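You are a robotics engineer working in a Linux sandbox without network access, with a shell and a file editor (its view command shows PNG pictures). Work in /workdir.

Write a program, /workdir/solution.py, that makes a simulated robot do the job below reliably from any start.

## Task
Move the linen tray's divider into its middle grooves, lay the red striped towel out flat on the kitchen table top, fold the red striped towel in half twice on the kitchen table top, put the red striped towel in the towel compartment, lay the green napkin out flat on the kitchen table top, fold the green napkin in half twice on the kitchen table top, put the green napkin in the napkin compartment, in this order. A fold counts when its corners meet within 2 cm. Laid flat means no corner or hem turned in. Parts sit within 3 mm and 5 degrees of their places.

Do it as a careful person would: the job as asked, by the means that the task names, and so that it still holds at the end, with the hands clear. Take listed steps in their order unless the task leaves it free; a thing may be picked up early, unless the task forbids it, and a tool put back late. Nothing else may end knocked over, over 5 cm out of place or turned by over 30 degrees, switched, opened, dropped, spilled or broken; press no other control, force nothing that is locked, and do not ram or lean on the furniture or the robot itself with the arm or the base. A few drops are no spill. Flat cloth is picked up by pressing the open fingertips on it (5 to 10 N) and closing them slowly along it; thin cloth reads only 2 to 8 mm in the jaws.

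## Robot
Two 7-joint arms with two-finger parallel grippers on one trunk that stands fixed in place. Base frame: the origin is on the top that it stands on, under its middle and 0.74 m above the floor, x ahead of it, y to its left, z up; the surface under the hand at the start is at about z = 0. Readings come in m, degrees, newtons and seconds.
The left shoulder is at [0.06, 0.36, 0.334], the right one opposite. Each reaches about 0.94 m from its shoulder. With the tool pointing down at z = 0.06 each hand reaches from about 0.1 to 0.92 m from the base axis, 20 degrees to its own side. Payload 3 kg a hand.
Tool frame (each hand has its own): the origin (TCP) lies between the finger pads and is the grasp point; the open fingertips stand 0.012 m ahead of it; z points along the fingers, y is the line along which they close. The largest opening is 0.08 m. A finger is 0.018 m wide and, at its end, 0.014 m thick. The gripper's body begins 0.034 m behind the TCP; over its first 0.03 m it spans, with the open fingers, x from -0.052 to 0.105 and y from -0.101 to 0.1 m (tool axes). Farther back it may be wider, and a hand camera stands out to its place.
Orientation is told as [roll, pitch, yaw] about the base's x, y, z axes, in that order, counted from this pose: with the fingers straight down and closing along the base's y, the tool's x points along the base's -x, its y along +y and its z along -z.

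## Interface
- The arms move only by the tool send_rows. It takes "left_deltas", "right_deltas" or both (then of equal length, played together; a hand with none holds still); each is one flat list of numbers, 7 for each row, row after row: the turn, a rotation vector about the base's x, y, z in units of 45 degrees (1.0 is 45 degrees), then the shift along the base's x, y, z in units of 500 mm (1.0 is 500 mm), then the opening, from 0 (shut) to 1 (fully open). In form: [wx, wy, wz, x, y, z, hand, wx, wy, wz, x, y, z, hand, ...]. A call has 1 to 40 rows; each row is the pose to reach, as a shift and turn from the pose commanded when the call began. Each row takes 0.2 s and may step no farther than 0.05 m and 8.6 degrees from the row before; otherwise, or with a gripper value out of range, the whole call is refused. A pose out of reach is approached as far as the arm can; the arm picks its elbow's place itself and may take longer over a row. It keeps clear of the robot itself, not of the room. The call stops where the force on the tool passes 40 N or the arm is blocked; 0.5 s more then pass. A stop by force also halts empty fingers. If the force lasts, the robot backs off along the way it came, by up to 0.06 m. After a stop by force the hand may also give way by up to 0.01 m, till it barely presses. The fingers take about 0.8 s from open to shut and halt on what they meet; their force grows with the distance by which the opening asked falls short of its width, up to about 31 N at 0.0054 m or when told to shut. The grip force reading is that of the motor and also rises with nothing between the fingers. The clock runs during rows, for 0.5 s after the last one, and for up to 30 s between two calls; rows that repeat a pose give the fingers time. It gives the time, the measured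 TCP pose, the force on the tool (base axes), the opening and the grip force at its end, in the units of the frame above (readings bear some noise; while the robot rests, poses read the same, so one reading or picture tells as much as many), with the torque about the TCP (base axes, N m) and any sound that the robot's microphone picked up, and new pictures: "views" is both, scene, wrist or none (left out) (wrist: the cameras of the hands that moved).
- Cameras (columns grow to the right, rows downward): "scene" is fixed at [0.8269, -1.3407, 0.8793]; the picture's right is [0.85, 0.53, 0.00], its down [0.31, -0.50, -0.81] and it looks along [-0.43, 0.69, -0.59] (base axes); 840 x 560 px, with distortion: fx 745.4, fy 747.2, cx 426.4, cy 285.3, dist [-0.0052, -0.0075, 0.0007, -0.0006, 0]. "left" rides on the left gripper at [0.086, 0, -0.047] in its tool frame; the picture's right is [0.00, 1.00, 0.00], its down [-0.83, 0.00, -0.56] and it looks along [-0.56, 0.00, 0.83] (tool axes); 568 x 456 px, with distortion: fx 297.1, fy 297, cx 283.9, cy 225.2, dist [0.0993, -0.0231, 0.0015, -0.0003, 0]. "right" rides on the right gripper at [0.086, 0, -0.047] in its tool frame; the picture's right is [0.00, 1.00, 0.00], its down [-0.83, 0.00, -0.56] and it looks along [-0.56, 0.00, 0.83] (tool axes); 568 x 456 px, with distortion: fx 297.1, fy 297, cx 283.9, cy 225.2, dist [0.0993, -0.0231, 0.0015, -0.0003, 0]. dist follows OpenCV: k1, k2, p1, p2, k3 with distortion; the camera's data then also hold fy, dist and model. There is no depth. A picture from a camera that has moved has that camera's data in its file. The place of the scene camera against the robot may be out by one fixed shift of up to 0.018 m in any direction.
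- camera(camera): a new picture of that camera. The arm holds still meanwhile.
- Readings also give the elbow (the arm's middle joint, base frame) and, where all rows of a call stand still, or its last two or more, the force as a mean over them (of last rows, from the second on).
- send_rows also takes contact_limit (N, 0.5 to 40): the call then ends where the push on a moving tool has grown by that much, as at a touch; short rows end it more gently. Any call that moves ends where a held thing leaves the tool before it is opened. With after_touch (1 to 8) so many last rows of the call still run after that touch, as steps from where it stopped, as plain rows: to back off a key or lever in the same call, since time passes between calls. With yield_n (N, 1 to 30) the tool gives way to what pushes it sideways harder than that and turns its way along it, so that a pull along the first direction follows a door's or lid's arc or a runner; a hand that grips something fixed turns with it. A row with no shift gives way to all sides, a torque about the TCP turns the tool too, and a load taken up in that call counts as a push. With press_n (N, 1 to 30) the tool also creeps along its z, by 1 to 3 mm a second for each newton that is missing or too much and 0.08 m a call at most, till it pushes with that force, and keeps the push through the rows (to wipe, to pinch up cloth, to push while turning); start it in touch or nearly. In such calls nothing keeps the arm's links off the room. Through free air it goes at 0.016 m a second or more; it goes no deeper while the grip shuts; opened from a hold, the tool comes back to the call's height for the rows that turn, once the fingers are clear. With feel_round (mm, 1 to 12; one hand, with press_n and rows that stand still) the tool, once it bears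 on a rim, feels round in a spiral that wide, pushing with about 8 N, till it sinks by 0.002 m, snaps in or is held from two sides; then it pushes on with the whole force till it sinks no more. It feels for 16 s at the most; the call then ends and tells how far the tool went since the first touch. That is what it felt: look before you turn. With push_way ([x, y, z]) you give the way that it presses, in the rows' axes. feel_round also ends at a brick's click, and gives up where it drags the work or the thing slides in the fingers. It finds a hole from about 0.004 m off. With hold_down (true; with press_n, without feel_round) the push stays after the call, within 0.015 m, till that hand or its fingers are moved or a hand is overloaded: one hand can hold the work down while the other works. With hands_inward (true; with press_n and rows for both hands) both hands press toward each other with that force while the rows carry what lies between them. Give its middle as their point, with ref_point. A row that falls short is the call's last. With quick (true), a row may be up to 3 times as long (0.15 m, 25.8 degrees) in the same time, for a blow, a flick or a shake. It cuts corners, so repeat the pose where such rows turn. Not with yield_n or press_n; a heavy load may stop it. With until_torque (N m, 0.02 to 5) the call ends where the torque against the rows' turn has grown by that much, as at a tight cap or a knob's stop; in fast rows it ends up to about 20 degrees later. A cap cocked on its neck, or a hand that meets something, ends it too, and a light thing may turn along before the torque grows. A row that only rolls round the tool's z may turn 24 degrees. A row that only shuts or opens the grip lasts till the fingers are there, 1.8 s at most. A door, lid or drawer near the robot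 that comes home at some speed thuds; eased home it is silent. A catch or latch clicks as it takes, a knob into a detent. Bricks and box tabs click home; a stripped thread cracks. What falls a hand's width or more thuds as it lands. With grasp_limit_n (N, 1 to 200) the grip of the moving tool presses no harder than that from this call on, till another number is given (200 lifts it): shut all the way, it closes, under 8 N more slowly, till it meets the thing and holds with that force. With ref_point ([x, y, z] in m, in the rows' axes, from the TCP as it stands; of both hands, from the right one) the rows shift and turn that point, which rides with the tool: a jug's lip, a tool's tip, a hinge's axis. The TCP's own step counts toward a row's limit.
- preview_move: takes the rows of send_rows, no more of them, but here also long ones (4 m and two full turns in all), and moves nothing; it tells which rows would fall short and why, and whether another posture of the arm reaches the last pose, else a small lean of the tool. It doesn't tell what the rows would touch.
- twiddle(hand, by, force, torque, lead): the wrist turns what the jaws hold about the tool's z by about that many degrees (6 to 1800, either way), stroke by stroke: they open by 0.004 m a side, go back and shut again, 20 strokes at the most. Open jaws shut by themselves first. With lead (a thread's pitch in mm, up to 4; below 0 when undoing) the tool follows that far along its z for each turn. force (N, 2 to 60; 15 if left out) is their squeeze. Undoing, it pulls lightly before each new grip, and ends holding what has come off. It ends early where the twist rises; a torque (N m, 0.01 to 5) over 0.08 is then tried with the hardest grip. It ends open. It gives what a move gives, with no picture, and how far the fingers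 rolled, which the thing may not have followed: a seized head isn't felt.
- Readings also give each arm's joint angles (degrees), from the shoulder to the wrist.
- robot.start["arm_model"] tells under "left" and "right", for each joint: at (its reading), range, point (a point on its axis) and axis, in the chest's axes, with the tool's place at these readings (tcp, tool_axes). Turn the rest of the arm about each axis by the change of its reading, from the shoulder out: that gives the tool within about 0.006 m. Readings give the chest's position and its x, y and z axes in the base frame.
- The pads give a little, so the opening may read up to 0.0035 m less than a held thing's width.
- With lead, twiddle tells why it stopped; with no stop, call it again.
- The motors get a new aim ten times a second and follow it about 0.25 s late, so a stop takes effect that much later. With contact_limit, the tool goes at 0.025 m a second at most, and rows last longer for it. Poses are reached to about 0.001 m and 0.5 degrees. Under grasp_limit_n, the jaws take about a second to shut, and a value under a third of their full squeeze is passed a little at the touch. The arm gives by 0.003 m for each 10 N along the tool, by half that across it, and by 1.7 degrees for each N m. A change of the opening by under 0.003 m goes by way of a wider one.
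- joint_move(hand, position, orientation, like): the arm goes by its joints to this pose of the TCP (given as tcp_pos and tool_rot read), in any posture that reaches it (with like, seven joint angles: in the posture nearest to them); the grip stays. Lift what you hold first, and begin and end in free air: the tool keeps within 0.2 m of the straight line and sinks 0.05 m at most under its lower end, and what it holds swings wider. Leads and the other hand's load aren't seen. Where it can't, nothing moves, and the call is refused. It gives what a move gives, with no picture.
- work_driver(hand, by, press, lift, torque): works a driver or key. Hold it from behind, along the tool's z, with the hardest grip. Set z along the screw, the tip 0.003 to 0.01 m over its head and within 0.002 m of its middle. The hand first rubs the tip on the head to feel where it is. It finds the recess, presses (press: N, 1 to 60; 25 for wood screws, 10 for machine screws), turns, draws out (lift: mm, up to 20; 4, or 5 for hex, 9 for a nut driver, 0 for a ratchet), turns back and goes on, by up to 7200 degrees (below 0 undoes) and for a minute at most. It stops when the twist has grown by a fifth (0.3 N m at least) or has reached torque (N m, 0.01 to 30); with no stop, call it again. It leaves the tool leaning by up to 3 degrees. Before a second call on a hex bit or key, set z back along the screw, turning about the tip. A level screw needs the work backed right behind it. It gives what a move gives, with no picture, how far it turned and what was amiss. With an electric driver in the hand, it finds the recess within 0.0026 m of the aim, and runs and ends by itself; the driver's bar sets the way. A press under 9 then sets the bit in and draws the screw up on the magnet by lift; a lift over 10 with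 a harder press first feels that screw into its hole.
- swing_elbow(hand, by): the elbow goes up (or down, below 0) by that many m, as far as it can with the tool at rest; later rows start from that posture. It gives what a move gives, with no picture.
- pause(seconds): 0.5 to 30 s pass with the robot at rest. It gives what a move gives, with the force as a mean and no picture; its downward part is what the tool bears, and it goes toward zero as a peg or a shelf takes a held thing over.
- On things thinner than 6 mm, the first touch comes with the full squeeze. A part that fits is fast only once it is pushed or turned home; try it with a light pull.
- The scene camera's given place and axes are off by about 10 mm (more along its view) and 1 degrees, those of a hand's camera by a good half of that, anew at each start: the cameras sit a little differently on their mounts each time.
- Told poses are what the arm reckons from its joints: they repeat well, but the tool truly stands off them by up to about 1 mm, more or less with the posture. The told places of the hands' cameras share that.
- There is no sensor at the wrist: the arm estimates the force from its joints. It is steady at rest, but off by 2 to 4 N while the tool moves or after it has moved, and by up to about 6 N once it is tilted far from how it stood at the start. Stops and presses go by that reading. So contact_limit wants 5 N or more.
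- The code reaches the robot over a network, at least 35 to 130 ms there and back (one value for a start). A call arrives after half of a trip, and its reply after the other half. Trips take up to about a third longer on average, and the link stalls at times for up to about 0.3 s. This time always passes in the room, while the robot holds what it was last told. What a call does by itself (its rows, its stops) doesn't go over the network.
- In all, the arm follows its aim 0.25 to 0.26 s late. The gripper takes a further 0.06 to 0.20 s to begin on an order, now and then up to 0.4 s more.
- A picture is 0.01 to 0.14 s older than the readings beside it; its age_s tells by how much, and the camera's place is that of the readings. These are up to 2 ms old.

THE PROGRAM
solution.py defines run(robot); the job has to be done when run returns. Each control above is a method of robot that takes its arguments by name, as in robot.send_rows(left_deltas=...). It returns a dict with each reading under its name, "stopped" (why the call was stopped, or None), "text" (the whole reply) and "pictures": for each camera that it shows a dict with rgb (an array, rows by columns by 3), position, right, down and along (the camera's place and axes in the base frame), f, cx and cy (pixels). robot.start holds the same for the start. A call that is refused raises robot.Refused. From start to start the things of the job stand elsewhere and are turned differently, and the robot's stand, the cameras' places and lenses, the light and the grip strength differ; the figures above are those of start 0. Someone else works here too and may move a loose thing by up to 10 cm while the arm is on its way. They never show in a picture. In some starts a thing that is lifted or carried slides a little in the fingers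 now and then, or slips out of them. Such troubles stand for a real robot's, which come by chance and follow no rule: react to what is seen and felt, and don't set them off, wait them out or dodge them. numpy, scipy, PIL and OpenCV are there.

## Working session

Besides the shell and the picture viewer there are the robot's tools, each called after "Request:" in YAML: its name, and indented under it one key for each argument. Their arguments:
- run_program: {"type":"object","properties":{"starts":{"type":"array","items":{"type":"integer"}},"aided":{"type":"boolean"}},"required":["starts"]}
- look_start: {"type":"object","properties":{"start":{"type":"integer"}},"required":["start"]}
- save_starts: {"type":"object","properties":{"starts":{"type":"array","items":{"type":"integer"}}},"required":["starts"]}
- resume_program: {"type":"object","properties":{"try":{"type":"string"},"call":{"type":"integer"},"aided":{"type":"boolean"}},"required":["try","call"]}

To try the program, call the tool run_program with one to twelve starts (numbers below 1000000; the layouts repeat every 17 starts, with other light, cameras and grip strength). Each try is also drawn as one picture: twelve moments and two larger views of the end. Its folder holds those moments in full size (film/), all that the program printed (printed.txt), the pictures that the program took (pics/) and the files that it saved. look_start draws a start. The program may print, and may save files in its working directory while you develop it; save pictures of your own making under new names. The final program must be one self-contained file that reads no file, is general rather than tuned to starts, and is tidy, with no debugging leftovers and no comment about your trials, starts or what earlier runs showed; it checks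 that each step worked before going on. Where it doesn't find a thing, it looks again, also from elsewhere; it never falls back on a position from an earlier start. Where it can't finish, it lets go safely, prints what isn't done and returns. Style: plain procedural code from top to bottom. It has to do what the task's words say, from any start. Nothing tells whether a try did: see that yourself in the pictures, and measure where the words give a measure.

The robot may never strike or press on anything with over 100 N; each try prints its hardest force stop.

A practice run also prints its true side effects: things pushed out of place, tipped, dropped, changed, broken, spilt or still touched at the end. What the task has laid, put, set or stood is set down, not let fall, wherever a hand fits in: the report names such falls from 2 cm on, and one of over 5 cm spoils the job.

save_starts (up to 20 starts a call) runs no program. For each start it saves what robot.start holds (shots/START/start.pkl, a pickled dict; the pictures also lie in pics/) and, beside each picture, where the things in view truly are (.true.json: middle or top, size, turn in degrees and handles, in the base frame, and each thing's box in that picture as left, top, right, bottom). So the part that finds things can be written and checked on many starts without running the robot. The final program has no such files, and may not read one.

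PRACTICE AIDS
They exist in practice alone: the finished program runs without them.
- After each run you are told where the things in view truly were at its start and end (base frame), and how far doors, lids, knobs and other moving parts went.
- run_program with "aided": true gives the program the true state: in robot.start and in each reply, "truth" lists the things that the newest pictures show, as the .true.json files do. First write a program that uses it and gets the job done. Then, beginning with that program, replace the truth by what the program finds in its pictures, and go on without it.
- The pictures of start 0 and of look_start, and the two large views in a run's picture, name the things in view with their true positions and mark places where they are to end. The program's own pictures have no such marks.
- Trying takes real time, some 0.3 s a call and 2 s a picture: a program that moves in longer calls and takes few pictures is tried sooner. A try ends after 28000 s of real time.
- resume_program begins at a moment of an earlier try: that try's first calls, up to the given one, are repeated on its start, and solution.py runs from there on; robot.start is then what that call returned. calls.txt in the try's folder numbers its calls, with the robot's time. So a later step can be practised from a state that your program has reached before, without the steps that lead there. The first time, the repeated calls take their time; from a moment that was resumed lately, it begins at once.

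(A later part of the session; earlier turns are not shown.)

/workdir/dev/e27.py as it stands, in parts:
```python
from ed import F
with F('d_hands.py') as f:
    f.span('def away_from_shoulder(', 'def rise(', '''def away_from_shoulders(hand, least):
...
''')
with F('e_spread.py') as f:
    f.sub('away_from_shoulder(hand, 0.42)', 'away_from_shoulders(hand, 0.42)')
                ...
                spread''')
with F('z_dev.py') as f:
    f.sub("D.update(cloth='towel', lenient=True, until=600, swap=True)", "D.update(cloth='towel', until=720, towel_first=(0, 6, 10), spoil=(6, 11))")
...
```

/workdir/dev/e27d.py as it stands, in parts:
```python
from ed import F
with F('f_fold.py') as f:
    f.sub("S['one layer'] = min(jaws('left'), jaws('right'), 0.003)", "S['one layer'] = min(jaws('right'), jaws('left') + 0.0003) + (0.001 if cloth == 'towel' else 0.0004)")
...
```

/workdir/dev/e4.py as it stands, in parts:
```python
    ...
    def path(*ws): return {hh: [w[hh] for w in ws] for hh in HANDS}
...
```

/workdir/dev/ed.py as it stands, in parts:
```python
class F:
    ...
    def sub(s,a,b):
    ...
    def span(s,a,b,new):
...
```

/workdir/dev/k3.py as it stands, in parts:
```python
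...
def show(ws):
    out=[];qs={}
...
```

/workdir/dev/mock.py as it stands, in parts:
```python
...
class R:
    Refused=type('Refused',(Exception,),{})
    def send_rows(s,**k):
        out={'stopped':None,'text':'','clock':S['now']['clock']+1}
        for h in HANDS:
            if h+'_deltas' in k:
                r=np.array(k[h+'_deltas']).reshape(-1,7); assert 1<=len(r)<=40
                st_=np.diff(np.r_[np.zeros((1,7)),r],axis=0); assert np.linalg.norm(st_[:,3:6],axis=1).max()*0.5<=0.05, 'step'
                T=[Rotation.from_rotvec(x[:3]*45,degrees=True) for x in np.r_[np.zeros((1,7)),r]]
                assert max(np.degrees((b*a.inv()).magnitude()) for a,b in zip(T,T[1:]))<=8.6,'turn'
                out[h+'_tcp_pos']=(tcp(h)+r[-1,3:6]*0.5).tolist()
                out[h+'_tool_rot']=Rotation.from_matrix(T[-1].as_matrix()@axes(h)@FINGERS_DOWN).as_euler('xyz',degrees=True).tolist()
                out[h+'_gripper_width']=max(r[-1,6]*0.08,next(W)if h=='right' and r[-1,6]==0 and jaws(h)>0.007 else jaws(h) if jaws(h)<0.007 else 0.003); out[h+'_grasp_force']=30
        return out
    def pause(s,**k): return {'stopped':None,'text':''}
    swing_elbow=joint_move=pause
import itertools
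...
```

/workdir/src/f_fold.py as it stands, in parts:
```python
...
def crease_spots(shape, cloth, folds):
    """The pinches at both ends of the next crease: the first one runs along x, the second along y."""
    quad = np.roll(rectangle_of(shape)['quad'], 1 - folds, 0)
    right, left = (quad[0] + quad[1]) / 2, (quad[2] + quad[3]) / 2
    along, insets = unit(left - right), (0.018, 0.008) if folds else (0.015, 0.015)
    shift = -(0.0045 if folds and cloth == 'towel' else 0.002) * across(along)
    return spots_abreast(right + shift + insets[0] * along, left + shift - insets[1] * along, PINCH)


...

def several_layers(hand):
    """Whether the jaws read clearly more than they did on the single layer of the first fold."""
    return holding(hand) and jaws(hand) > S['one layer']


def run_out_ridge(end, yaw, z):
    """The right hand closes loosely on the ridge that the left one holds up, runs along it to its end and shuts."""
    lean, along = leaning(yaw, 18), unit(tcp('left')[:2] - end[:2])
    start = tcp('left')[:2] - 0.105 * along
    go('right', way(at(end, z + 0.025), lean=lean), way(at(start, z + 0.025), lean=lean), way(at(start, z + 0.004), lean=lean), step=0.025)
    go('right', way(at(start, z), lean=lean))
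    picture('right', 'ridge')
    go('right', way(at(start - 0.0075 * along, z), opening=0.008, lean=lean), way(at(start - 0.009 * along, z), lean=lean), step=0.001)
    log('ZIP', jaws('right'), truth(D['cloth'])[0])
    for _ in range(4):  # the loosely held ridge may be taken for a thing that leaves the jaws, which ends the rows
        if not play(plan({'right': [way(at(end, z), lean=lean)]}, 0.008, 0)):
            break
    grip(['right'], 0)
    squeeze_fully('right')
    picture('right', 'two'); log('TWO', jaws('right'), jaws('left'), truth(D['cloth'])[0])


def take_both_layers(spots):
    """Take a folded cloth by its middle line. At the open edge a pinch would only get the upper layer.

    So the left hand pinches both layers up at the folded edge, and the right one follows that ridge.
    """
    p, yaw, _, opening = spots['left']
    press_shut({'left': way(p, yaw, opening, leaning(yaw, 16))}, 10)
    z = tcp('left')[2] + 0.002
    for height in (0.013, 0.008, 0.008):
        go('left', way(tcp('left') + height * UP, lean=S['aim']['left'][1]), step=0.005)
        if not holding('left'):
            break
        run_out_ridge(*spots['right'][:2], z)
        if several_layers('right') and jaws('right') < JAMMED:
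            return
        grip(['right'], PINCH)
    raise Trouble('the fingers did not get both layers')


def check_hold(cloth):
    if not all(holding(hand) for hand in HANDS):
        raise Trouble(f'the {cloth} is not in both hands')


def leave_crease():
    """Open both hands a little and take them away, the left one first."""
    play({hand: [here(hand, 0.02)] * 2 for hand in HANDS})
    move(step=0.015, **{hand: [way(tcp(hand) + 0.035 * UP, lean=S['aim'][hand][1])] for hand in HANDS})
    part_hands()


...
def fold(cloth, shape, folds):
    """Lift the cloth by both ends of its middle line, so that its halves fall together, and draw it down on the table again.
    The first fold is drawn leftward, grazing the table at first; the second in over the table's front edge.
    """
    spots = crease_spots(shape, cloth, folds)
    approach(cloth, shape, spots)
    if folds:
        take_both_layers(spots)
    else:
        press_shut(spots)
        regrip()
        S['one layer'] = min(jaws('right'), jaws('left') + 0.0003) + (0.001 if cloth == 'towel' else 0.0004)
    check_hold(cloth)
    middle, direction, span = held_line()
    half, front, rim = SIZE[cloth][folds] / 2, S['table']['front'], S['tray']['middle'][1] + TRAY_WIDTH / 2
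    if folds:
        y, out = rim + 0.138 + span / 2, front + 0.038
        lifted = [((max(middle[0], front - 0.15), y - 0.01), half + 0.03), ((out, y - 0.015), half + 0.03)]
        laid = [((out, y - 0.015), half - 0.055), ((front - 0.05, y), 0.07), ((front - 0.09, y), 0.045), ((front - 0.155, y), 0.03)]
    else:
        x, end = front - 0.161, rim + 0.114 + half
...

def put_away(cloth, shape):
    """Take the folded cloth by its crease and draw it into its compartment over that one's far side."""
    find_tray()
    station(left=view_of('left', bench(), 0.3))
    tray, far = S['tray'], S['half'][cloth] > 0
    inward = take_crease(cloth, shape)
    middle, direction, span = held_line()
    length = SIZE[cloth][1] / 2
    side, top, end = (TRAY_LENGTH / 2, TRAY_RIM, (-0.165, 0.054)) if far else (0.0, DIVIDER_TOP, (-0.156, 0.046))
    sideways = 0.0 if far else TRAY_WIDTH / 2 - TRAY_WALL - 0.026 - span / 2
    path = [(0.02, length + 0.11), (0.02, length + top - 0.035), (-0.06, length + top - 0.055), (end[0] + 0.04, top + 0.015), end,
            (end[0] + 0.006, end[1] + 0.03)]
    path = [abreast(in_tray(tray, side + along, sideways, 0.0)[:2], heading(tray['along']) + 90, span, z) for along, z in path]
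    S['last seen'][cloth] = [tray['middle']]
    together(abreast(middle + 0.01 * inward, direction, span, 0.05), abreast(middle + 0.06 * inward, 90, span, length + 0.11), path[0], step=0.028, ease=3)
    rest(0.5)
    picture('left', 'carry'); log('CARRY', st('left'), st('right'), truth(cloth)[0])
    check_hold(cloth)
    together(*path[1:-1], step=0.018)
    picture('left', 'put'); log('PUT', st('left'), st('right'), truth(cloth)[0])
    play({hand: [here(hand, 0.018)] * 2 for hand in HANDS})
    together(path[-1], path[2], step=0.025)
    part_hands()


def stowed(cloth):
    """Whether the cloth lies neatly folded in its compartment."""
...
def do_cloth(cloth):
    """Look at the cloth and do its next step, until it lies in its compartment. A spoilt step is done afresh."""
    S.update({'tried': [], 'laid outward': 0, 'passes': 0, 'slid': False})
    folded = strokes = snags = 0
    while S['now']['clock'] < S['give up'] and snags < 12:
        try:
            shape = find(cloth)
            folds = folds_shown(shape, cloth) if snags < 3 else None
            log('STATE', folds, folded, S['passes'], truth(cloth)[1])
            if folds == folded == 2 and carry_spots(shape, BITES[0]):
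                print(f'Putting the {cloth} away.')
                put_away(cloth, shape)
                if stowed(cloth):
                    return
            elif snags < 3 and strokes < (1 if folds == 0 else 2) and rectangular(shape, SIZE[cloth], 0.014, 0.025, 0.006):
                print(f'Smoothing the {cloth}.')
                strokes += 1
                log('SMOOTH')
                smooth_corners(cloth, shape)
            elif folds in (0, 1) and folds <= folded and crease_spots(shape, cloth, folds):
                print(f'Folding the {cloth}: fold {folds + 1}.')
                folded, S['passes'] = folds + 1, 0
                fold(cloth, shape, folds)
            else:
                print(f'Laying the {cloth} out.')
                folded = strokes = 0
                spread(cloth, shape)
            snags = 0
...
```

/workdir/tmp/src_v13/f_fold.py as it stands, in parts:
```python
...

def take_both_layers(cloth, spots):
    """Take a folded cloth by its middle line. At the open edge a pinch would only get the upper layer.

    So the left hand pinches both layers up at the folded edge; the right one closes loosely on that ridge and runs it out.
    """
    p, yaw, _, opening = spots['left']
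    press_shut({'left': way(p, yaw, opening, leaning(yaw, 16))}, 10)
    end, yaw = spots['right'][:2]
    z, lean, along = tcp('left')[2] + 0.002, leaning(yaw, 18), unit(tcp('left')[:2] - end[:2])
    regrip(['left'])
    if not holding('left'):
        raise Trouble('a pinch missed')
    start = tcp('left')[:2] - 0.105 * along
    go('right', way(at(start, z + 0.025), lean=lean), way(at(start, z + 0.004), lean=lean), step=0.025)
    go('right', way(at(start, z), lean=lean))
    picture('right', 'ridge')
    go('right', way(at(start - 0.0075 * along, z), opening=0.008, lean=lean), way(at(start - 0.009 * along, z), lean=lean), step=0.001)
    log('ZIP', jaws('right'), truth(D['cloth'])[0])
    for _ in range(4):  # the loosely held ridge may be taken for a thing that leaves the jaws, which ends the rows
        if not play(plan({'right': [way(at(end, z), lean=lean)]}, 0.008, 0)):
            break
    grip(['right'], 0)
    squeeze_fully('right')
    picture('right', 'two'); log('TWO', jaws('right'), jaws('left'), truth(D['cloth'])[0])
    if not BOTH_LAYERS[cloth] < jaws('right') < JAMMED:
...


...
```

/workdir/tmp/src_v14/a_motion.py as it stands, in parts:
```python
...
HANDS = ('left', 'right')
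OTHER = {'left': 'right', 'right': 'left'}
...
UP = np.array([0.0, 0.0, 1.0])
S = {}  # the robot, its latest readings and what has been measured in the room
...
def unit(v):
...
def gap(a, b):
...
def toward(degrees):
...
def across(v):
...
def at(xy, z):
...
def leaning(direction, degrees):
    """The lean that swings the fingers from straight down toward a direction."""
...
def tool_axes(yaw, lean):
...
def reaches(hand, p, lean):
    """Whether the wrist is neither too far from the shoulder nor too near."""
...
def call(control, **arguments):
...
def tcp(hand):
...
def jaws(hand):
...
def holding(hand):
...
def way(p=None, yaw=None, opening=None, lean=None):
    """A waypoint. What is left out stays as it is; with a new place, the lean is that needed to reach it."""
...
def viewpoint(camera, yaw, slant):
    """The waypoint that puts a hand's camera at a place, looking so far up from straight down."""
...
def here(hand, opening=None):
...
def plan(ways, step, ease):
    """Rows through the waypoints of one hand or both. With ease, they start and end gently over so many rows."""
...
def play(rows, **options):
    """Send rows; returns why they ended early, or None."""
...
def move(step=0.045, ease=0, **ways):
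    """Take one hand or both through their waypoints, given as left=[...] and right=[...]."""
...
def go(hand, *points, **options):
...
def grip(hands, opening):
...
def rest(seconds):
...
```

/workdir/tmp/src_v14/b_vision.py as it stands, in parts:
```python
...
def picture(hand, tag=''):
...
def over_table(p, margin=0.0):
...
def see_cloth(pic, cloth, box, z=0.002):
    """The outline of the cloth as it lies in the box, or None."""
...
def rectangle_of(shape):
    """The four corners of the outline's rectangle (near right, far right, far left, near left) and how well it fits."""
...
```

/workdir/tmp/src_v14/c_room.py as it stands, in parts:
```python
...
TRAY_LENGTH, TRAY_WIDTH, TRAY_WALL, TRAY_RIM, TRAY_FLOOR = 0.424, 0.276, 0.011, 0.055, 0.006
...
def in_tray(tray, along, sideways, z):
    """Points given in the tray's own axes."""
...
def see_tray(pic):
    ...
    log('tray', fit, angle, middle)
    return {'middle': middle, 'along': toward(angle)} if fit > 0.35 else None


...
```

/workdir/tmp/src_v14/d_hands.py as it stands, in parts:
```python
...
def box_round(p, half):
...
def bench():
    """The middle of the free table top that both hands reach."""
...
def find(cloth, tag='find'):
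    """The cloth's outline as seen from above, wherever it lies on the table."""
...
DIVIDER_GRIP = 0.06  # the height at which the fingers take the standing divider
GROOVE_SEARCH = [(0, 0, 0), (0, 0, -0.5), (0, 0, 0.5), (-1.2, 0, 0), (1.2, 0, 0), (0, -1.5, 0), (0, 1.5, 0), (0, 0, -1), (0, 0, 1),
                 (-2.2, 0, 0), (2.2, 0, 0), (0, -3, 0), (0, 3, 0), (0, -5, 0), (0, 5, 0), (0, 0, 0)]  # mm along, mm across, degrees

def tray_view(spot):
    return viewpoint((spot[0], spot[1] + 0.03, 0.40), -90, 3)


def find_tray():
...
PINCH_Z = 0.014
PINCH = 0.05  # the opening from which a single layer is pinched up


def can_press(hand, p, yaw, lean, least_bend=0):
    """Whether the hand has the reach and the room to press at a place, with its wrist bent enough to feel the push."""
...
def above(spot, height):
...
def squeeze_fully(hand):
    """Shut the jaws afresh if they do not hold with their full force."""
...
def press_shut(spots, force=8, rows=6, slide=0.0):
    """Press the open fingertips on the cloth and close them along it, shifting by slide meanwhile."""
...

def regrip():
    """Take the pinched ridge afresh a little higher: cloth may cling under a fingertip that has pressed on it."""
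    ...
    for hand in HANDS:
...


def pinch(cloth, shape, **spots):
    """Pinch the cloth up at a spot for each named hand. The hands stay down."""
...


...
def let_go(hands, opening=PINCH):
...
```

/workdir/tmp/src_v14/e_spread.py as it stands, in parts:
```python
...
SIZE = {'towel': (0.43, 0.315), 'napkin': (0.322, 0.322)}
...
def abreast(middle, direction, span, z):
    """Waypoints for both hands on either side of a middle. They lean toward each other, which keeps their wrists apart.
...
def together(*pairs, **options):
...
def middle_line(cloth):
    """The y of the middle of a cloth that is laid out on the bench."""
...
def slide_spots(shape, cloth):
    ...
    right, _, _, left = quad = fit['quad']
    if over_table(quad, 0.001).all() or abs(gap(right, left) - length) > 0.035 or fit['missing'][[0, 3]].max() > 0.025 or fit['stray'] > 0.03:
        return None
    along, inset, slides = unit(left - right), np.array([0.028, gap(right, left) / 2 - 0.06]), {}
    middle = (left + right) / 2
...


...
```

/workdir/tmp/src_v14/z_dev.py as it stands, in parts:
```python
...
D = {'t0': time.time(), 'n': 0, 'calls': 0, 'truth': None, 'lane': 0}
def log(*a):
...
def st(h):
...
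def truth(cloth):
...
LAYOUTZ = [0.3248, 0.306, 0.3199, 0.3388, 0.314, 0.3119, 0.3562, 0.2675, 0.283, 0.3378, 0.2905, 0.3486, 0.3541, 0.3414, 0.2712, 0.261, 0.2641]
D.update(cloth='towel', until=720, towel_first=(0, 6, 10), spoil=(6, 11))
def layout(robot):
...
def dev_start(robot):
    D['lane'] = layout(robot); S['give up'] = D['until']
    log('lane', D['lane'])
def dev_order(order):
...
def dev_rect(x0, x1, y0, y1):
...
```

```bash
cd /workdir/dev; cat > e28.py <<'E'
from ed import F
with F('c_room.py') as f:
    f.sub("    return {'middle': middle, 'along': toward(angle)} if fit > 0.35 else None",
          "    square = abs(angle) < 0.6  # as nearly as a picture can tell\n    return {'middle': middle, 'along': toward(0 if square else angle)} if fit > 0.35 else None")
with F('d_hands.py') as f:
    f.span("GROOVE_SEARCH =", "\n\n\ndef tray_view", """GROOVE_SEARCH = [(0, 0, 0), (1, 0, 0), (-1, 0, 0), (0, 0, -0.5), (0, 0, 0.5), (0, -1.5, 0), (0, 1.5, 0), (-2, 0, 0), (2, 0, 0),
                 (0, 0, -1), (0, 0, 1), (0, -3, 0), (0, 3, 0), (0, -5, 0), (0, 5, 0), (0, 0, 0)]  # mm along, mm across, degrees""")
    f.span("def regrip():", "def pinch(cloth", '''def run_along(hand, end):
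    """Let the loosened jaws run along the ridge between them to a place, and shut them there."""
    for _ in range(4):  # the loosely held ridge may be taken for a thing that leaves the jaws, which ends the rows
        if not play(plan({hand: [way(end, lean=S['aim'][hand][1])]}, 0.008, 0)):
            break
    grip([hand], 0)
    squeeze_fully(hand)


def regrip():
    """Shift both pinches outward along their ridge: cloth may cling under a fingertip where it has pressed."""
    if not D['slide']: return dev_regrip()
    move(step=0.005, **{hand: [way(tcp(hand) + 0.009 * UP, lean=S['aim'][hand][1])] for hand in HANDS})
    for hand in HANDS:
        grip([hand], LOOSE)
        run_along(hand, tcp(hand) + REGRIP * unit(tcp(hand) - tcp(OTHER[hand])))
        log('REGRIP', 'slide', st(hand))


''')
    f.sub("PINCH = 0.05  # the opening from which a single layer is pinched up\n", "PINCH = 0.05  # the opening from which a single layer is pinched up\nLOOSE = 0.008  # the opening that runs along a ridge of cloth\nREGRIP = 0.025\n")
with F('e_spread.py') as f:
    f.sub("    if over_table(quad, 0.001).all() or abs(gap(right, left) - length) > 0.035 or fit['missing'][[0, 3]].max() > 0.025 or fit['stray'] > 0.03:\n        return None\n",
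          "    if over_table(quad, 0.001).all() or shape['area'] < 0.62 * length * depth or abs(gap(right, left) - length) > 0.035:\n        return None\n    if fit['missing'][[0, 3]].max() > 0.025 or fit['stray'] > 0.03:\n        return None\n")
with F('f_fold.py') as f:
    f.sub("(0.018, 0.008) if folds else (0.015, 0.015)", "(0.018, 0.008) if folds else (0.015 + REGRIP * D['slide'],) * 2")
    f.sub("opening=0.008, lean=lean)", "opening=LOOSE, lean=lean)")
    f.span("    for _ in range(4):  # the loosely", "    picture('right', 'two')", "    run_along('right', at(end, z))\n")
    f.sub("def take_both_layers(spots):", "def take_both_layers(cloth, spots):")
    f.sub("        take_both_layers(spots)", "        take_both_layers(cloth, spots)")
    f.sub("""    press_shut({'left': way(p, yaw, opening, leaning(yaw, 16))}, 10)
""", """    spot = way(p, yaw, opening, leaning(yaw, 16))
    press_shut({'left': spot}, 10)
    if not (several_layers('left') if cloth == 'towel' else holding('left')):
        let_go(['left'])
        spot = way(p - 0.005 * at(toward(yaw), 0), yaw, opening, spot[2])
        go('left', above(spot, 0.022), step=0.02)
        press_shut({'left': spot}, 12)
""")
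    f.sub("""        regrip()
        S['one layer'] = min(jaws('right'), jaws('left') + 0.0003) + (0.001 if cloth == 'towel' else 0.0004)
""", """        check_hold(cloth)
        S['one layer'] = min(jaws('right'), jaws('left') + 0.0003) + (0.0008 if cloth == 'towel' else 0.0004)
        regrip()
""")
    f.sub("def several_layers(hand):", '''def corner_lies_flat(cloth, shape):
    """A look from straight above the near left corner, where a curled tip shows as missing: the first fold would tuck it under."""
    go('left', viewpoint(at(rectangle_of(shape)['quad'][3] + [0.02, -0.01], 0.44), 0, 18))
    missing = rectangle_of(see_cloth(picture('left', 'curl'), cloth, box_round(bench(), 0.33)))['missing']
    log('CURL', missing, truth(cloth)[0])
    S['curl allowed'] += 0.001
    return missing[2:].max() < S['curl allowed']


def several_layers(hand):''')
    f.sub("""    together(*path[1:-1], step=0.018)
""", """    dev_trials(cloth, path, span, sideways)
    together(*path[1:-1], step=0.018)
""")
    f.sub("""    play({hand: [here(hand, 0.018)] * 2 for hand in HANDS})
    together(path[-1], path[2], step=0.025)
""", """    S['in tray'] = True
    play({hand: [here(hand, 0.018)] * 2 for hand in HANDS})
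    together(path[-1], path[2], path[0], step=0.025)
""")
    f.sub("'passes': 0, 'slid': False})", "'passes': 0, 'slid': False, 'curl allowed': 0.0115, 'in tray': False})")
    f.sub("""        try:
            shape = find(cloth)
""", """        try:
            if S['in tray'] and stowed(cloth):
                return
            S['in tray'] = False
            shape = find(cloth)
""")
    f.sub("""                put_away(cloth, shape)
                if stowed(cloth):
                    return
""", """                put_away(cloth, shape)
""")
    f.sub("and crease_spots(shape, cloth, folds):", "and crease_spots(shape, cloth, folds) and (folds or corner_lies_flat(cloth, shape)):")
    f.sub("    leave_crease()\n\n\ndef carry", "    leave_crease()\n    dev_folded(folds)\n\n\ndef carry")
with F('z_dev.py') as f:
    f.sub("D.update(cloth='towel', until=720, towel_first=(0, 6, 10), spoil=(6, 11))", "D.update(cloth='towel', until=730, towel_first=(2, 4), spoil=(), slide=True)")
    f.sub("    log('lane', D['lane'])", "    D['slide'] = D['lane'] not in (3, 13, 15, 16)\n    log('lane', D['lane'])")
    f.t += '''def dev_folded(folds):
    if not folds: D['slide'] = not D['slide']
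def dev_regrip():
    steps = (0.008, 0), (0.008, 0.009), (0.008, 0.009), (0.008, 0.009), (0.015, 0.009), (0.015, 0.009), (0.015, 0), (0.015, 0)
    play({hand: [(tcp(hand) + height * UP, *here(hand, opening)[1:]) for height, opening in steps] for hand in HANDS})
    for hand in HANDS:
        squeeze_fully(hand)
        log('REGRIP', 'old', st(hand))
VARIANTS = {
 'now': [(0.02, 0.21, 0), (-0.06, 0.19, 0), (-0.116, 0.099, 0), (-0.156, 0.046, 0)],
 'yaw12': [(0.02, 0.21, 0), (-0.06, 0.19, 12), (-0.116, 0.099, 12), (-0.15, 0.062, 12), (-0.156, 0.046, 0)],
 'yaw24': [(0.02, 0.21, 0), (-0.065, 0.185, 24), (-0.116, 0.105, 24), (-0.15, 0.072, 24), (-0.156, 0.046, 0)],
 'low': [(0.02, 0.21, 0), (-0.05, 0.17, 0), (-0.085, 0.11, 0), (-0.108, 0.062, 0), (-0.156, 0.046, 0)],
 'graze': [(-0.018, 0.265, 0), (-0.018, 0.174, 0), (-0.05, 0.155, 0), (-0.09, 0.13, 0), (-0.13, 0.085, 0), (-0.156, 0.046, 0)],
 'high': [(0.02, 0.21, 0), (-0.06, 0.19, 0), (-0.122, 0.125, 0), (-0.156, 0.078, 0), (-0.156, 0.046, 0)]}
def dev_ways(name, span, sideways):
    return [abreast(in_tray(S['tray'], along + span / 2 * np.sin(np.radians(turn)), sideways, 0.0)[:2], 90 - turn, span, z) for along, z, turn in VARIANTS[name]]
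def dev_trials(cloth, path, span, sideways):
    if cloth != 'napkin' or D.get('mock'): return
    names = list(VARIANTS); names = names[D['lane'] % 6:] + names[:D['lane'] % 6]
    def back():
        together(abreast(in_tray(S['tray'], -0.12, sideways, 0.0)[:2], 90, span, 0.14), abreast(in_tray(S['tray'], -0.06, sideways, 0.0)[:2], 90, span, 0.27), path[0], step=0.03, ease=3)
        rest(0.5); check_hold(cloth)
    for k, name in enumerate(names * 3):
        together(*dev_ways(name, span, sideways), step=0.018)
        call('camera', camera='right'); log('TRIAL', name, truth(cloth)[0])
        back()
        if k == 5:
            for a, z in ((0.02, 0.21), (-0.06, 0.19), (-0.08, 0.157), (-0.1, 0.125), (-0.116, 0.099), (-0.13, 0.08), (-0.143, 0.063), (-0.156, 0.046)):
                together(abreast(in_tray(S['tray'], a, sideways, 0.0)[:2], 90, span, z), step=0.018)
                picture('right', 'step'); log('STEP', a, z, truth(cloth)[0])
            back()
'''
E
PYTHONPATH=. python e28.py && cd .. && ./build.sh && cd dev && cat > k5.py <<'E'
exec(open('k3.py').read().split("nop=lambda")[0])
S.update({'now':{},'aim':{},'last seen':{},'half':{'towel':1,'napkin':-1}})
for n in VARIANTS:
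    print(n)
    for p in dev_ways(n,0.126,TRAY_WIDTH/2-TRAY_WALL-0.026-0.063): show(p)
for cloth in SIZE:
  for sl in (0,1):
    D['slide']=sl; L,W=SIZE[cloth]; y=middle_line(cloth); sh=dev_rect(0.6-W,0.6,y-L/2,y+L/2); show(crease_spots(sh,cloth,0))
  v=viewpoint(at(rectangle_of(sh)['quad'][3] + [0.02, -0.01], 0.44), 0, 18); print(v, reaches('left',v[0],v[2]), kin.ik('left',v[0],tool_axes(v[1],v[2])))
E
python k5.py
```

```text
1892 solution.py
now
   r[373, -122, 210] ln[14, 0] hr134 q4 161 q7 -70 l[373, 4, 210] ln[-14, 0] hr159 q4 148 q7 -59 gap 47cc
   r[293, -122, 190] ln[0, 6] hr129 q4 164 q7 -50 l[293, 4, 190] ln[-18, -12] hr143 q4 164 q7 -34 gap 38cc
   r[237, -122, 99] ln[-4, 8] hr31 q4 169 q7 -45 l[237, 4, 99] ln[-19, -9] hr59 q4 167 q7 -27 gap 36cc
   r[197, -122, 46] ln[-4, 8] hr-22 q4 171 q7 -50 l[197, 4, 46] ln[-20, -8] hr16 q4 166 q7 -21 gap 37cc
yaw12
   r[373, -122, 210] ln[14, 0] hr134 q4 161 q7 -70 l[373, 4, 210] ln[-14, 0] hr159 q4 148 q7 -59 gap 47cc
   r[293, -121, 190] ln[0, 6] hr128 q4 164 q7 -38 l[319, 3, 190] ln[-17, -12] hr138 q4 161 q7 -48 gap 34cc
   r[237, -121, 99] ln[-2, 8] hr33 q4 170 q7 -36 l[263, 3, 99] ln[-18, -10] hr52 q4 165 q7 -42 gap 34cc
   r[203, -121, 62] ln[-4, 9] hr-8 q4 171 q7 -37 l[229, 3, 62] ln[-19, -9] hr17 q4 165 q7 -38 gap 33cc
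   r[197, -122, 46] ln[-4, 8] hr-22 q4 171 q7 -50 l[197, 4, 46] ln[-20, -8] hr16 q4 166 q7 -21 gap 37cc
yaw24
   r[373, -122, 210] ln[14, 0] hr134 q4 161 q7 -70 l[373, 4, 210] ln[-14, 0] hr159 q4 148 q7 -59 gap 47cc
   r[288, -117, 185] ln[0, 6] hr122 q4 164 q7 -25 l[339, -1, 185] ln[-17, -13] hr125 q4 158 q7 -62 gap 29cc
   r[237, -117, 105] ln[-2, 8] hr39 q4 170 q7 -23 l[288, -1, 105] ln[-18, -11] hr50 q4 162 q7 -57 gap 29cc
   r[203, -117, 72] ln[-4, 10] hr2 q4 170 q7 -25 l[254, -1, 72] ln[-18, -10] hr20 q4 163 q7 -53 gap 28cc
   r[197, -122, 46] ln[-4, 8] hr-22 q4 171 q7 -50 l[197, 4, 46] ln[-20, -8] hr16 q4 166 q7 -21 gap 37cc
low
   r[373, -122, 210] ln[14, 0] hr134 q4 161 q7 -70 l[373, 4, 210] ln[-14, 0] hr159 q4 148 q7 -59 gap 47cc
   r[303, -122, 170] ln[2, 5] hr109 q4 165 q7 -53 l[303, 4, 170] ln[-17, -12] hr123 q4 163 q7 -35 gap 40cc
   r[268, -122, 110] ln[0, 6] hr49 q4 168 q7 -52 l[268, 4, 110] ln[-18, -11] hr67 q4 165 q7 -31 gap 39cc
   r[245, -122, 62] ln[2, 5] hr1 q4 170 q7 -64 l[245, 4, 62] ln[-19, -10] hr22 q4 164 q7 -28 gap 41cc
   r[197, -122, 46] ln[-4, 8] hr-22 q4 171 q7 -50 l[197, 4, 46] ln[-20, -8] hr16 q4 166 q7 -21 gap 37cc
graze
   r[335, -122, 265] ln[4, 4] hr205 q4 156 q7 -55 l[335, 4, 265] ln[-17, -13] hr207 q4 157 q7 -38 gap 41cc
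   r[335, -122, 174] ln[8, 3] hr107 q4 164 q7 -62 l[335, 4, 174] ln[-16, -8] hr119 q4 157 q7 -52 gap 43cc
   r[303, -122, 155] ln[2, 5] hr94 q4 165 q7 -54 l[303, 4, 155] ln[-17, -12] hr108 q4 163 q7 -35 gap 40cc
   r[263, -122, 130] ln[-2, 7] hr65 q4 168 q7 -48 l[263, 4, 130] ln[-18, -10] hr87 q4 166 q7 -30 gap 37cc
   r[223, -122, 85] ln[-4, 8] hr17 q4 170 q7 -45 l[223, 4, 85] ln[-19, -9] hr48 q4 167 q7 -25 gap 36cc
   r[197, -122, 46] ln[-4, 8] hr-22 q4 171 q7 -50 l[197, 4, 46] ln[-20, -8] hr16 q4 166 q7 -21 gap 37cc
high
   r[373, -122, 210] ln[14, 0] hr134 q4 161 q7 -70 l[373, 4, 210] ln[-14, 0] hr159 q4 148 q7 -59 gap 47cc
   r[293, -122, 190] ln[0, 6] hr129 q4 164 q7 -50 l[293, 4, 190] ln[-18, -12] hr143 q4 164 q7 -34 gap 38cc
   r[231, -122, 125] ln[-8, 10] hr50 q4 167 q7 -41 l[231, 4, 125] ln[-19, -3] hr77 q4 159 q7 -87 gap 32cc
   r[197, -122, 78] ln[-6, 9] hr6 q4 171 q7 -42 l[197, 4, 78] ln[-20, -8] hr48 q4 168 q7 -21 gap 35cc
   r[197, -122, 46] ln[-4, 8] hr-22 q4 171 q7 -50 l[197, 4, 46] ln[-20, -8] hr16 q4 166 q7 -21 gap 37cc
   r[300, 294, 14] ln[0, -8] hr33 q4 91 q7 77 l[585, 294, 14] ln[0, 8] hr33 q4 123 q7 -174 gap 68bc
   r[325, 294, 14] ln[0, -8] hr33 q4 88 q7 75 l[560, 294, 14] ln[0, 8] hr33 q4 128 q7 -174 gap 81ww
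(array([0.37471355, 0.501     , 0.37111589]), 0, array([-0.        ,  0.27925268]), 0.08) True (array([-24.32548821, -28.08259886,   2.97304042, 138.79583416,
        -4.52020398,  84.1499943 , -20.83347182]), np.float64(0.0049056461644824325))
   r[293, 314, 14] ln[0, -8] hr33 q4 85 q7 78 l[585, 314, 14] ln[0, 8] hr33 q4 124 q7 -176 gap 54bc
   r[318, 314, 14] ln[0, -8] hr33 q4 83 q7 76 l[560, 314, 14] ln[0, 8] hr33 q4 129 q7 -176 gap 77bw
(array([0.36771355, 0.467     , 0.37111589]), 0, array([-0.        ,  0.27925268]), 0.08) True (array([-19.28828741, -31.35951414,   2.44312374, 141.28165363,
        -3.46002096,  85.34964098, -16.62625419]), np.float64(0.005519807843505918))
```

```bash
cd /workdir/dev; python mock.py; cd ..; cp -r src tmp/src_v15
```

```text
10:167 smooth calls 8.0
3:536 smooth calls 8.0
9:209 0 calls 17.0
5:520 1 calls 30.0
Traceback (most recent call last):
  File "/workdir/dev/mock.py", line 30, in <module>
    elif step==2: put_away(cloth,sh)
                  ~~~~~~~~^^^^^^^^^^
  File "/workdir/src/f_fold.py", line 211, in put_away
    dev_trials(cloth, path, span, sideways)
    ~~~~~~~~~~^^^^^^^^^^^^^^^^^^^^^^^^^^^^^
  File "/workdir/src/z_dev.py", line 81, in dev_trials
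    call('camera', camera='right'); log('TRIAL', name, truth(cloth)[0])
    ~~~~^^^^^^^^^^^^^^^^^^^^^^^^^^
  File "/workdir/src/a_motion.py", line 120, in call
    reply = getattr(S['robot'], control)(**arguments)
            ~~~~~~~^^^^^^^^^^^^^^^^^^^^^
AttributeError: 'R' object has no attribute 'camera'
```

```bash
cd /workdir/dev; sed -i 's/swing_elbow=joint_move=pause/swing_elbow=joint_move=camera=pause/' mock.py; python mock.py
```

```text
10:167 smooth calls 8.0
3:536 smooth calls 8.0
9:209 0 calls 17.0
5:520 1 calls 30.0
5:562 2 calls 69.0
0:321 1 calls 30.0
0:370 2 calls 24.0
```

```bash
cd /workdir/dev; cat > c2.py <<'E'
import re,sys,glob,ast,numpy as np
# offsets between the layers after each fold. order: near right, far right, far left, near left of the flat cloth
runs=sys.argv[1] if len(sys.argv)>1 else '6-9'
for f in sorted(glob.glob(f'/workdir/runs/02[{runs}]_start*/log.txt')):
    t=open(f).read(); t=re.sub(r'\n(?!\[\d+s )',' ',t); L=t.split('\n'); last=None; order=None; stage=0; out=''
    for l in L:
        m=re.match(r'\[\d+s (\d+)\.\d c\d+\] RECT (\[\[.*?\]\]) (\[.*?\]) (\S+) (\S+) (\S+) (\S+) (.*)',l)
        s=re.search(r'STOWED (\[\[\[.*?\]\])',l)
        if m or s:
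            if m: q=np.array(ast.literal_eval(m[2]))*1000; c=np.array(ast.literal_eval(m[8])[0])*1000; last=(q,c)
            else: c=np.array(ast.literal_eval(s[1][1:]))*1000
            if order is not None and stage:
                c=c[order][:,:2]; r=lambda v:str(np.round(v).astype(int).tolist()).replace(' ','')
                if stage==1: out+=f" | f1 top-bottom near {r(c[0]-c[3])} far {r(c[1]-c[2])}"
                else: out+=f" | {'f2' if stage==2 else 'tray'} far-near {r((c[1]+c[2]-c[0]-c[3])/2)} n{r(c[0]-c[3])} f{r(c[1]-c[2])}"
                stage=0
        elif 'FOLD hung' in l:
            q,c=last
            if q[:,1].max()-q[:,1].min()>280:
                if out: print(out)
                order=[np.argmin(np.linalg.norm(c[:,:2]-p,axis=1)) for p in q]; stage=1; out=f.split('/')[-2][1:].replace('start','')+(' T' if q[:,1].max()-q[:,1].min()>380 else ' N')
            else: stage=2
        elif ' PUT ' in l: stage=3
    if out: print(out)
E
python c2.py | sort -k2,2 -s
```

```text
26_11 N | f1 top-bottom near [1,-2] far [0,-7] | f2 far-near [8,2] n[1,-1] f[-2,-6]
26_5 N | f1 top-bottom near [1,-6] far [-5,-3] | f2 far-near [4,3] n[-5,-7] f[-4,-1] | tray far-near [-8,2] n[-2,-4] f[-23,-6]
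26_7 N | f1 top-bottom near [-2,-5] far [-10,-8]
26_9 N | f1 top-bottom near [-15,-7] far [-11,-19]
26_9 N | f1 top-bottom near [7,-1] far [2,-6]
27_1 N | f1 top-bottom near [-4,-1] far [-5,0] | f2 far-near [4,3] n[-41,-62] f[-38,-50]
27_10 N | f1 top-bottom near [1,-3] far [-2,2] | f2 far-near [6,-2] n[-8,-7] f[-3,2]
27_11 N | f1 top-bottom near [-14,17] far [-12,12]
27_12 N | f1 top-bottom near [-11,-4] far [-12,-14]
27_12 N | f1 top-bottom near [32,-46] far [24,-3]
27_13 N | f1 top-bottom near [-1,-2] far [-3,1] | f2 far-near [4,2] n[-8,-6] f[0,3] | tray far-near [5,6] n[-5,-2] f[1,7]
27_15 N | f1 top-bottom near [4,-5] far [-1,-3] | f2 far-near [4,4] n[-7,-9] f[-1,-2] | tray far-near [4,10] n[-6,-9] f[-3,4]
27_16 N | f1 top-bottom near [0,-4] far [0,-3] | f2 far-near [8,1] n[-3,-5] f[-2,-1] | tray far-near [8,6] n[-1,0] f[-2,0]
27_3 N | f1 top-bottom near [-2,2] far [-4,-6] | f2 far-near [8,5] n[-5,-2] f[-4,-6] | tray far-near [5,8] n[-2,2] f[2,-2]
27_7 N | f1 top-bottom near [-19,-20] far [-5,5] | f2 far-near [11,-8] n[12,-22] f[-6,7] | tray far-near [10,-2] n[12,-24] f[-7,12]
26_0 T | f1 top-bottom near [2,-7] far [3,-4] | f2 far-near [10,0] n[-6,-5] f[-2,-6] | tray far-near [5,2] n[-5,-5] f[-1,-4]
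26_10 T | f1 top-bottom near [0,26] far [-4,-5] | f2 far-near [13,4] n[-5,3] f[-1,-6] | tray far-near [7,5] n[-8,3] f[2,-3]
26_2 T | f1 top-bottom near [-1,-9] far [-3,0] | f2 far-near [9,0] n[-11,-13] f[1,2] | tray far-near [5,1] n[-2,-8] f[0,2]
26_4 T | f1 top-bottom near [2,6] far [1,-2] | f2 far-near [8,0] n[-4,-3] f[-1,-2] | tray far-near [7,3] n[-7,-2] f[-3,-2]
26_6 T | f1 top-bottom near [3,0] far [0,-1] | f2 far-near [10,2] n[-4,1] f[-3,-2] | tray far-near [5,4] n[-6,1] f[0,-1]
26_8 T | f1 top-bottom near [-11,18] far [-11,-5]
26_8 T | f1 top-bottom near [-1,-9] far [-6,-2]
27_0 T | f1 top-bottom near [2,-2] far [-1,-3] | f2 far-near [8,0] n[-4,-3] f[-3,-4] | tray far-near [4,0] n[-6,-2] f[-1,1]
27_10 T | f1 top-bottom near [-4,-1] far [-3,-6] | f2 far-near [7,0] n[-11,-7] f[1,1] | tray far-near [4,2] n[-6,-3] f[-1,0]
27_6 T | f1 top-bottom near [-1,-5] far [-3,0] | f2 far-near [8,2] n[-16,-10] f[0,3]
```

```bash
cd /workdir/dev; cat > e28b.py <<'E'
from ed import F
with F('f_fold.py') as f:
    f.sub("shift = -(0.0045 if folds and cloth == 'towel' else 0.002) * across(along)", "shift = -(0.002, 0.0072 if cloth == 'towel' else 0.004)[folds] * across(along)  # the half that ends on top comes out longer")
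with F('z_dev.py') as f:
    f.sub("        together(abreast(in_tray(S['tray'], -0.12, sideways, 0.0)[:2], 90, span, 0.14), abreast(in_tray(S['tray'], -0.06,",
          "        together(abreast(in_tray(S['tray'], -0.11, sideways, 0.0)[:2], 70, span, 0.105), step=0.025); picture('right', 'tail'); log('TAIL', truth(cloth)[0])\n        together(abreast(in_tray(S['tray'], -0.06,")
E
PYTHONPATH=. python e28b.py && python mock.py && cd .. && ./build.sh
```

```text
10:167 smooth calls 8.0
3:536 smooth calls 8.0
9:209 0 calls 17.0
5:520 1 calls 30.0
5:562 2 calls 88.0
0:321 1 calls 30.0
0:370 2 calls 24.0
1893 solution.py
```

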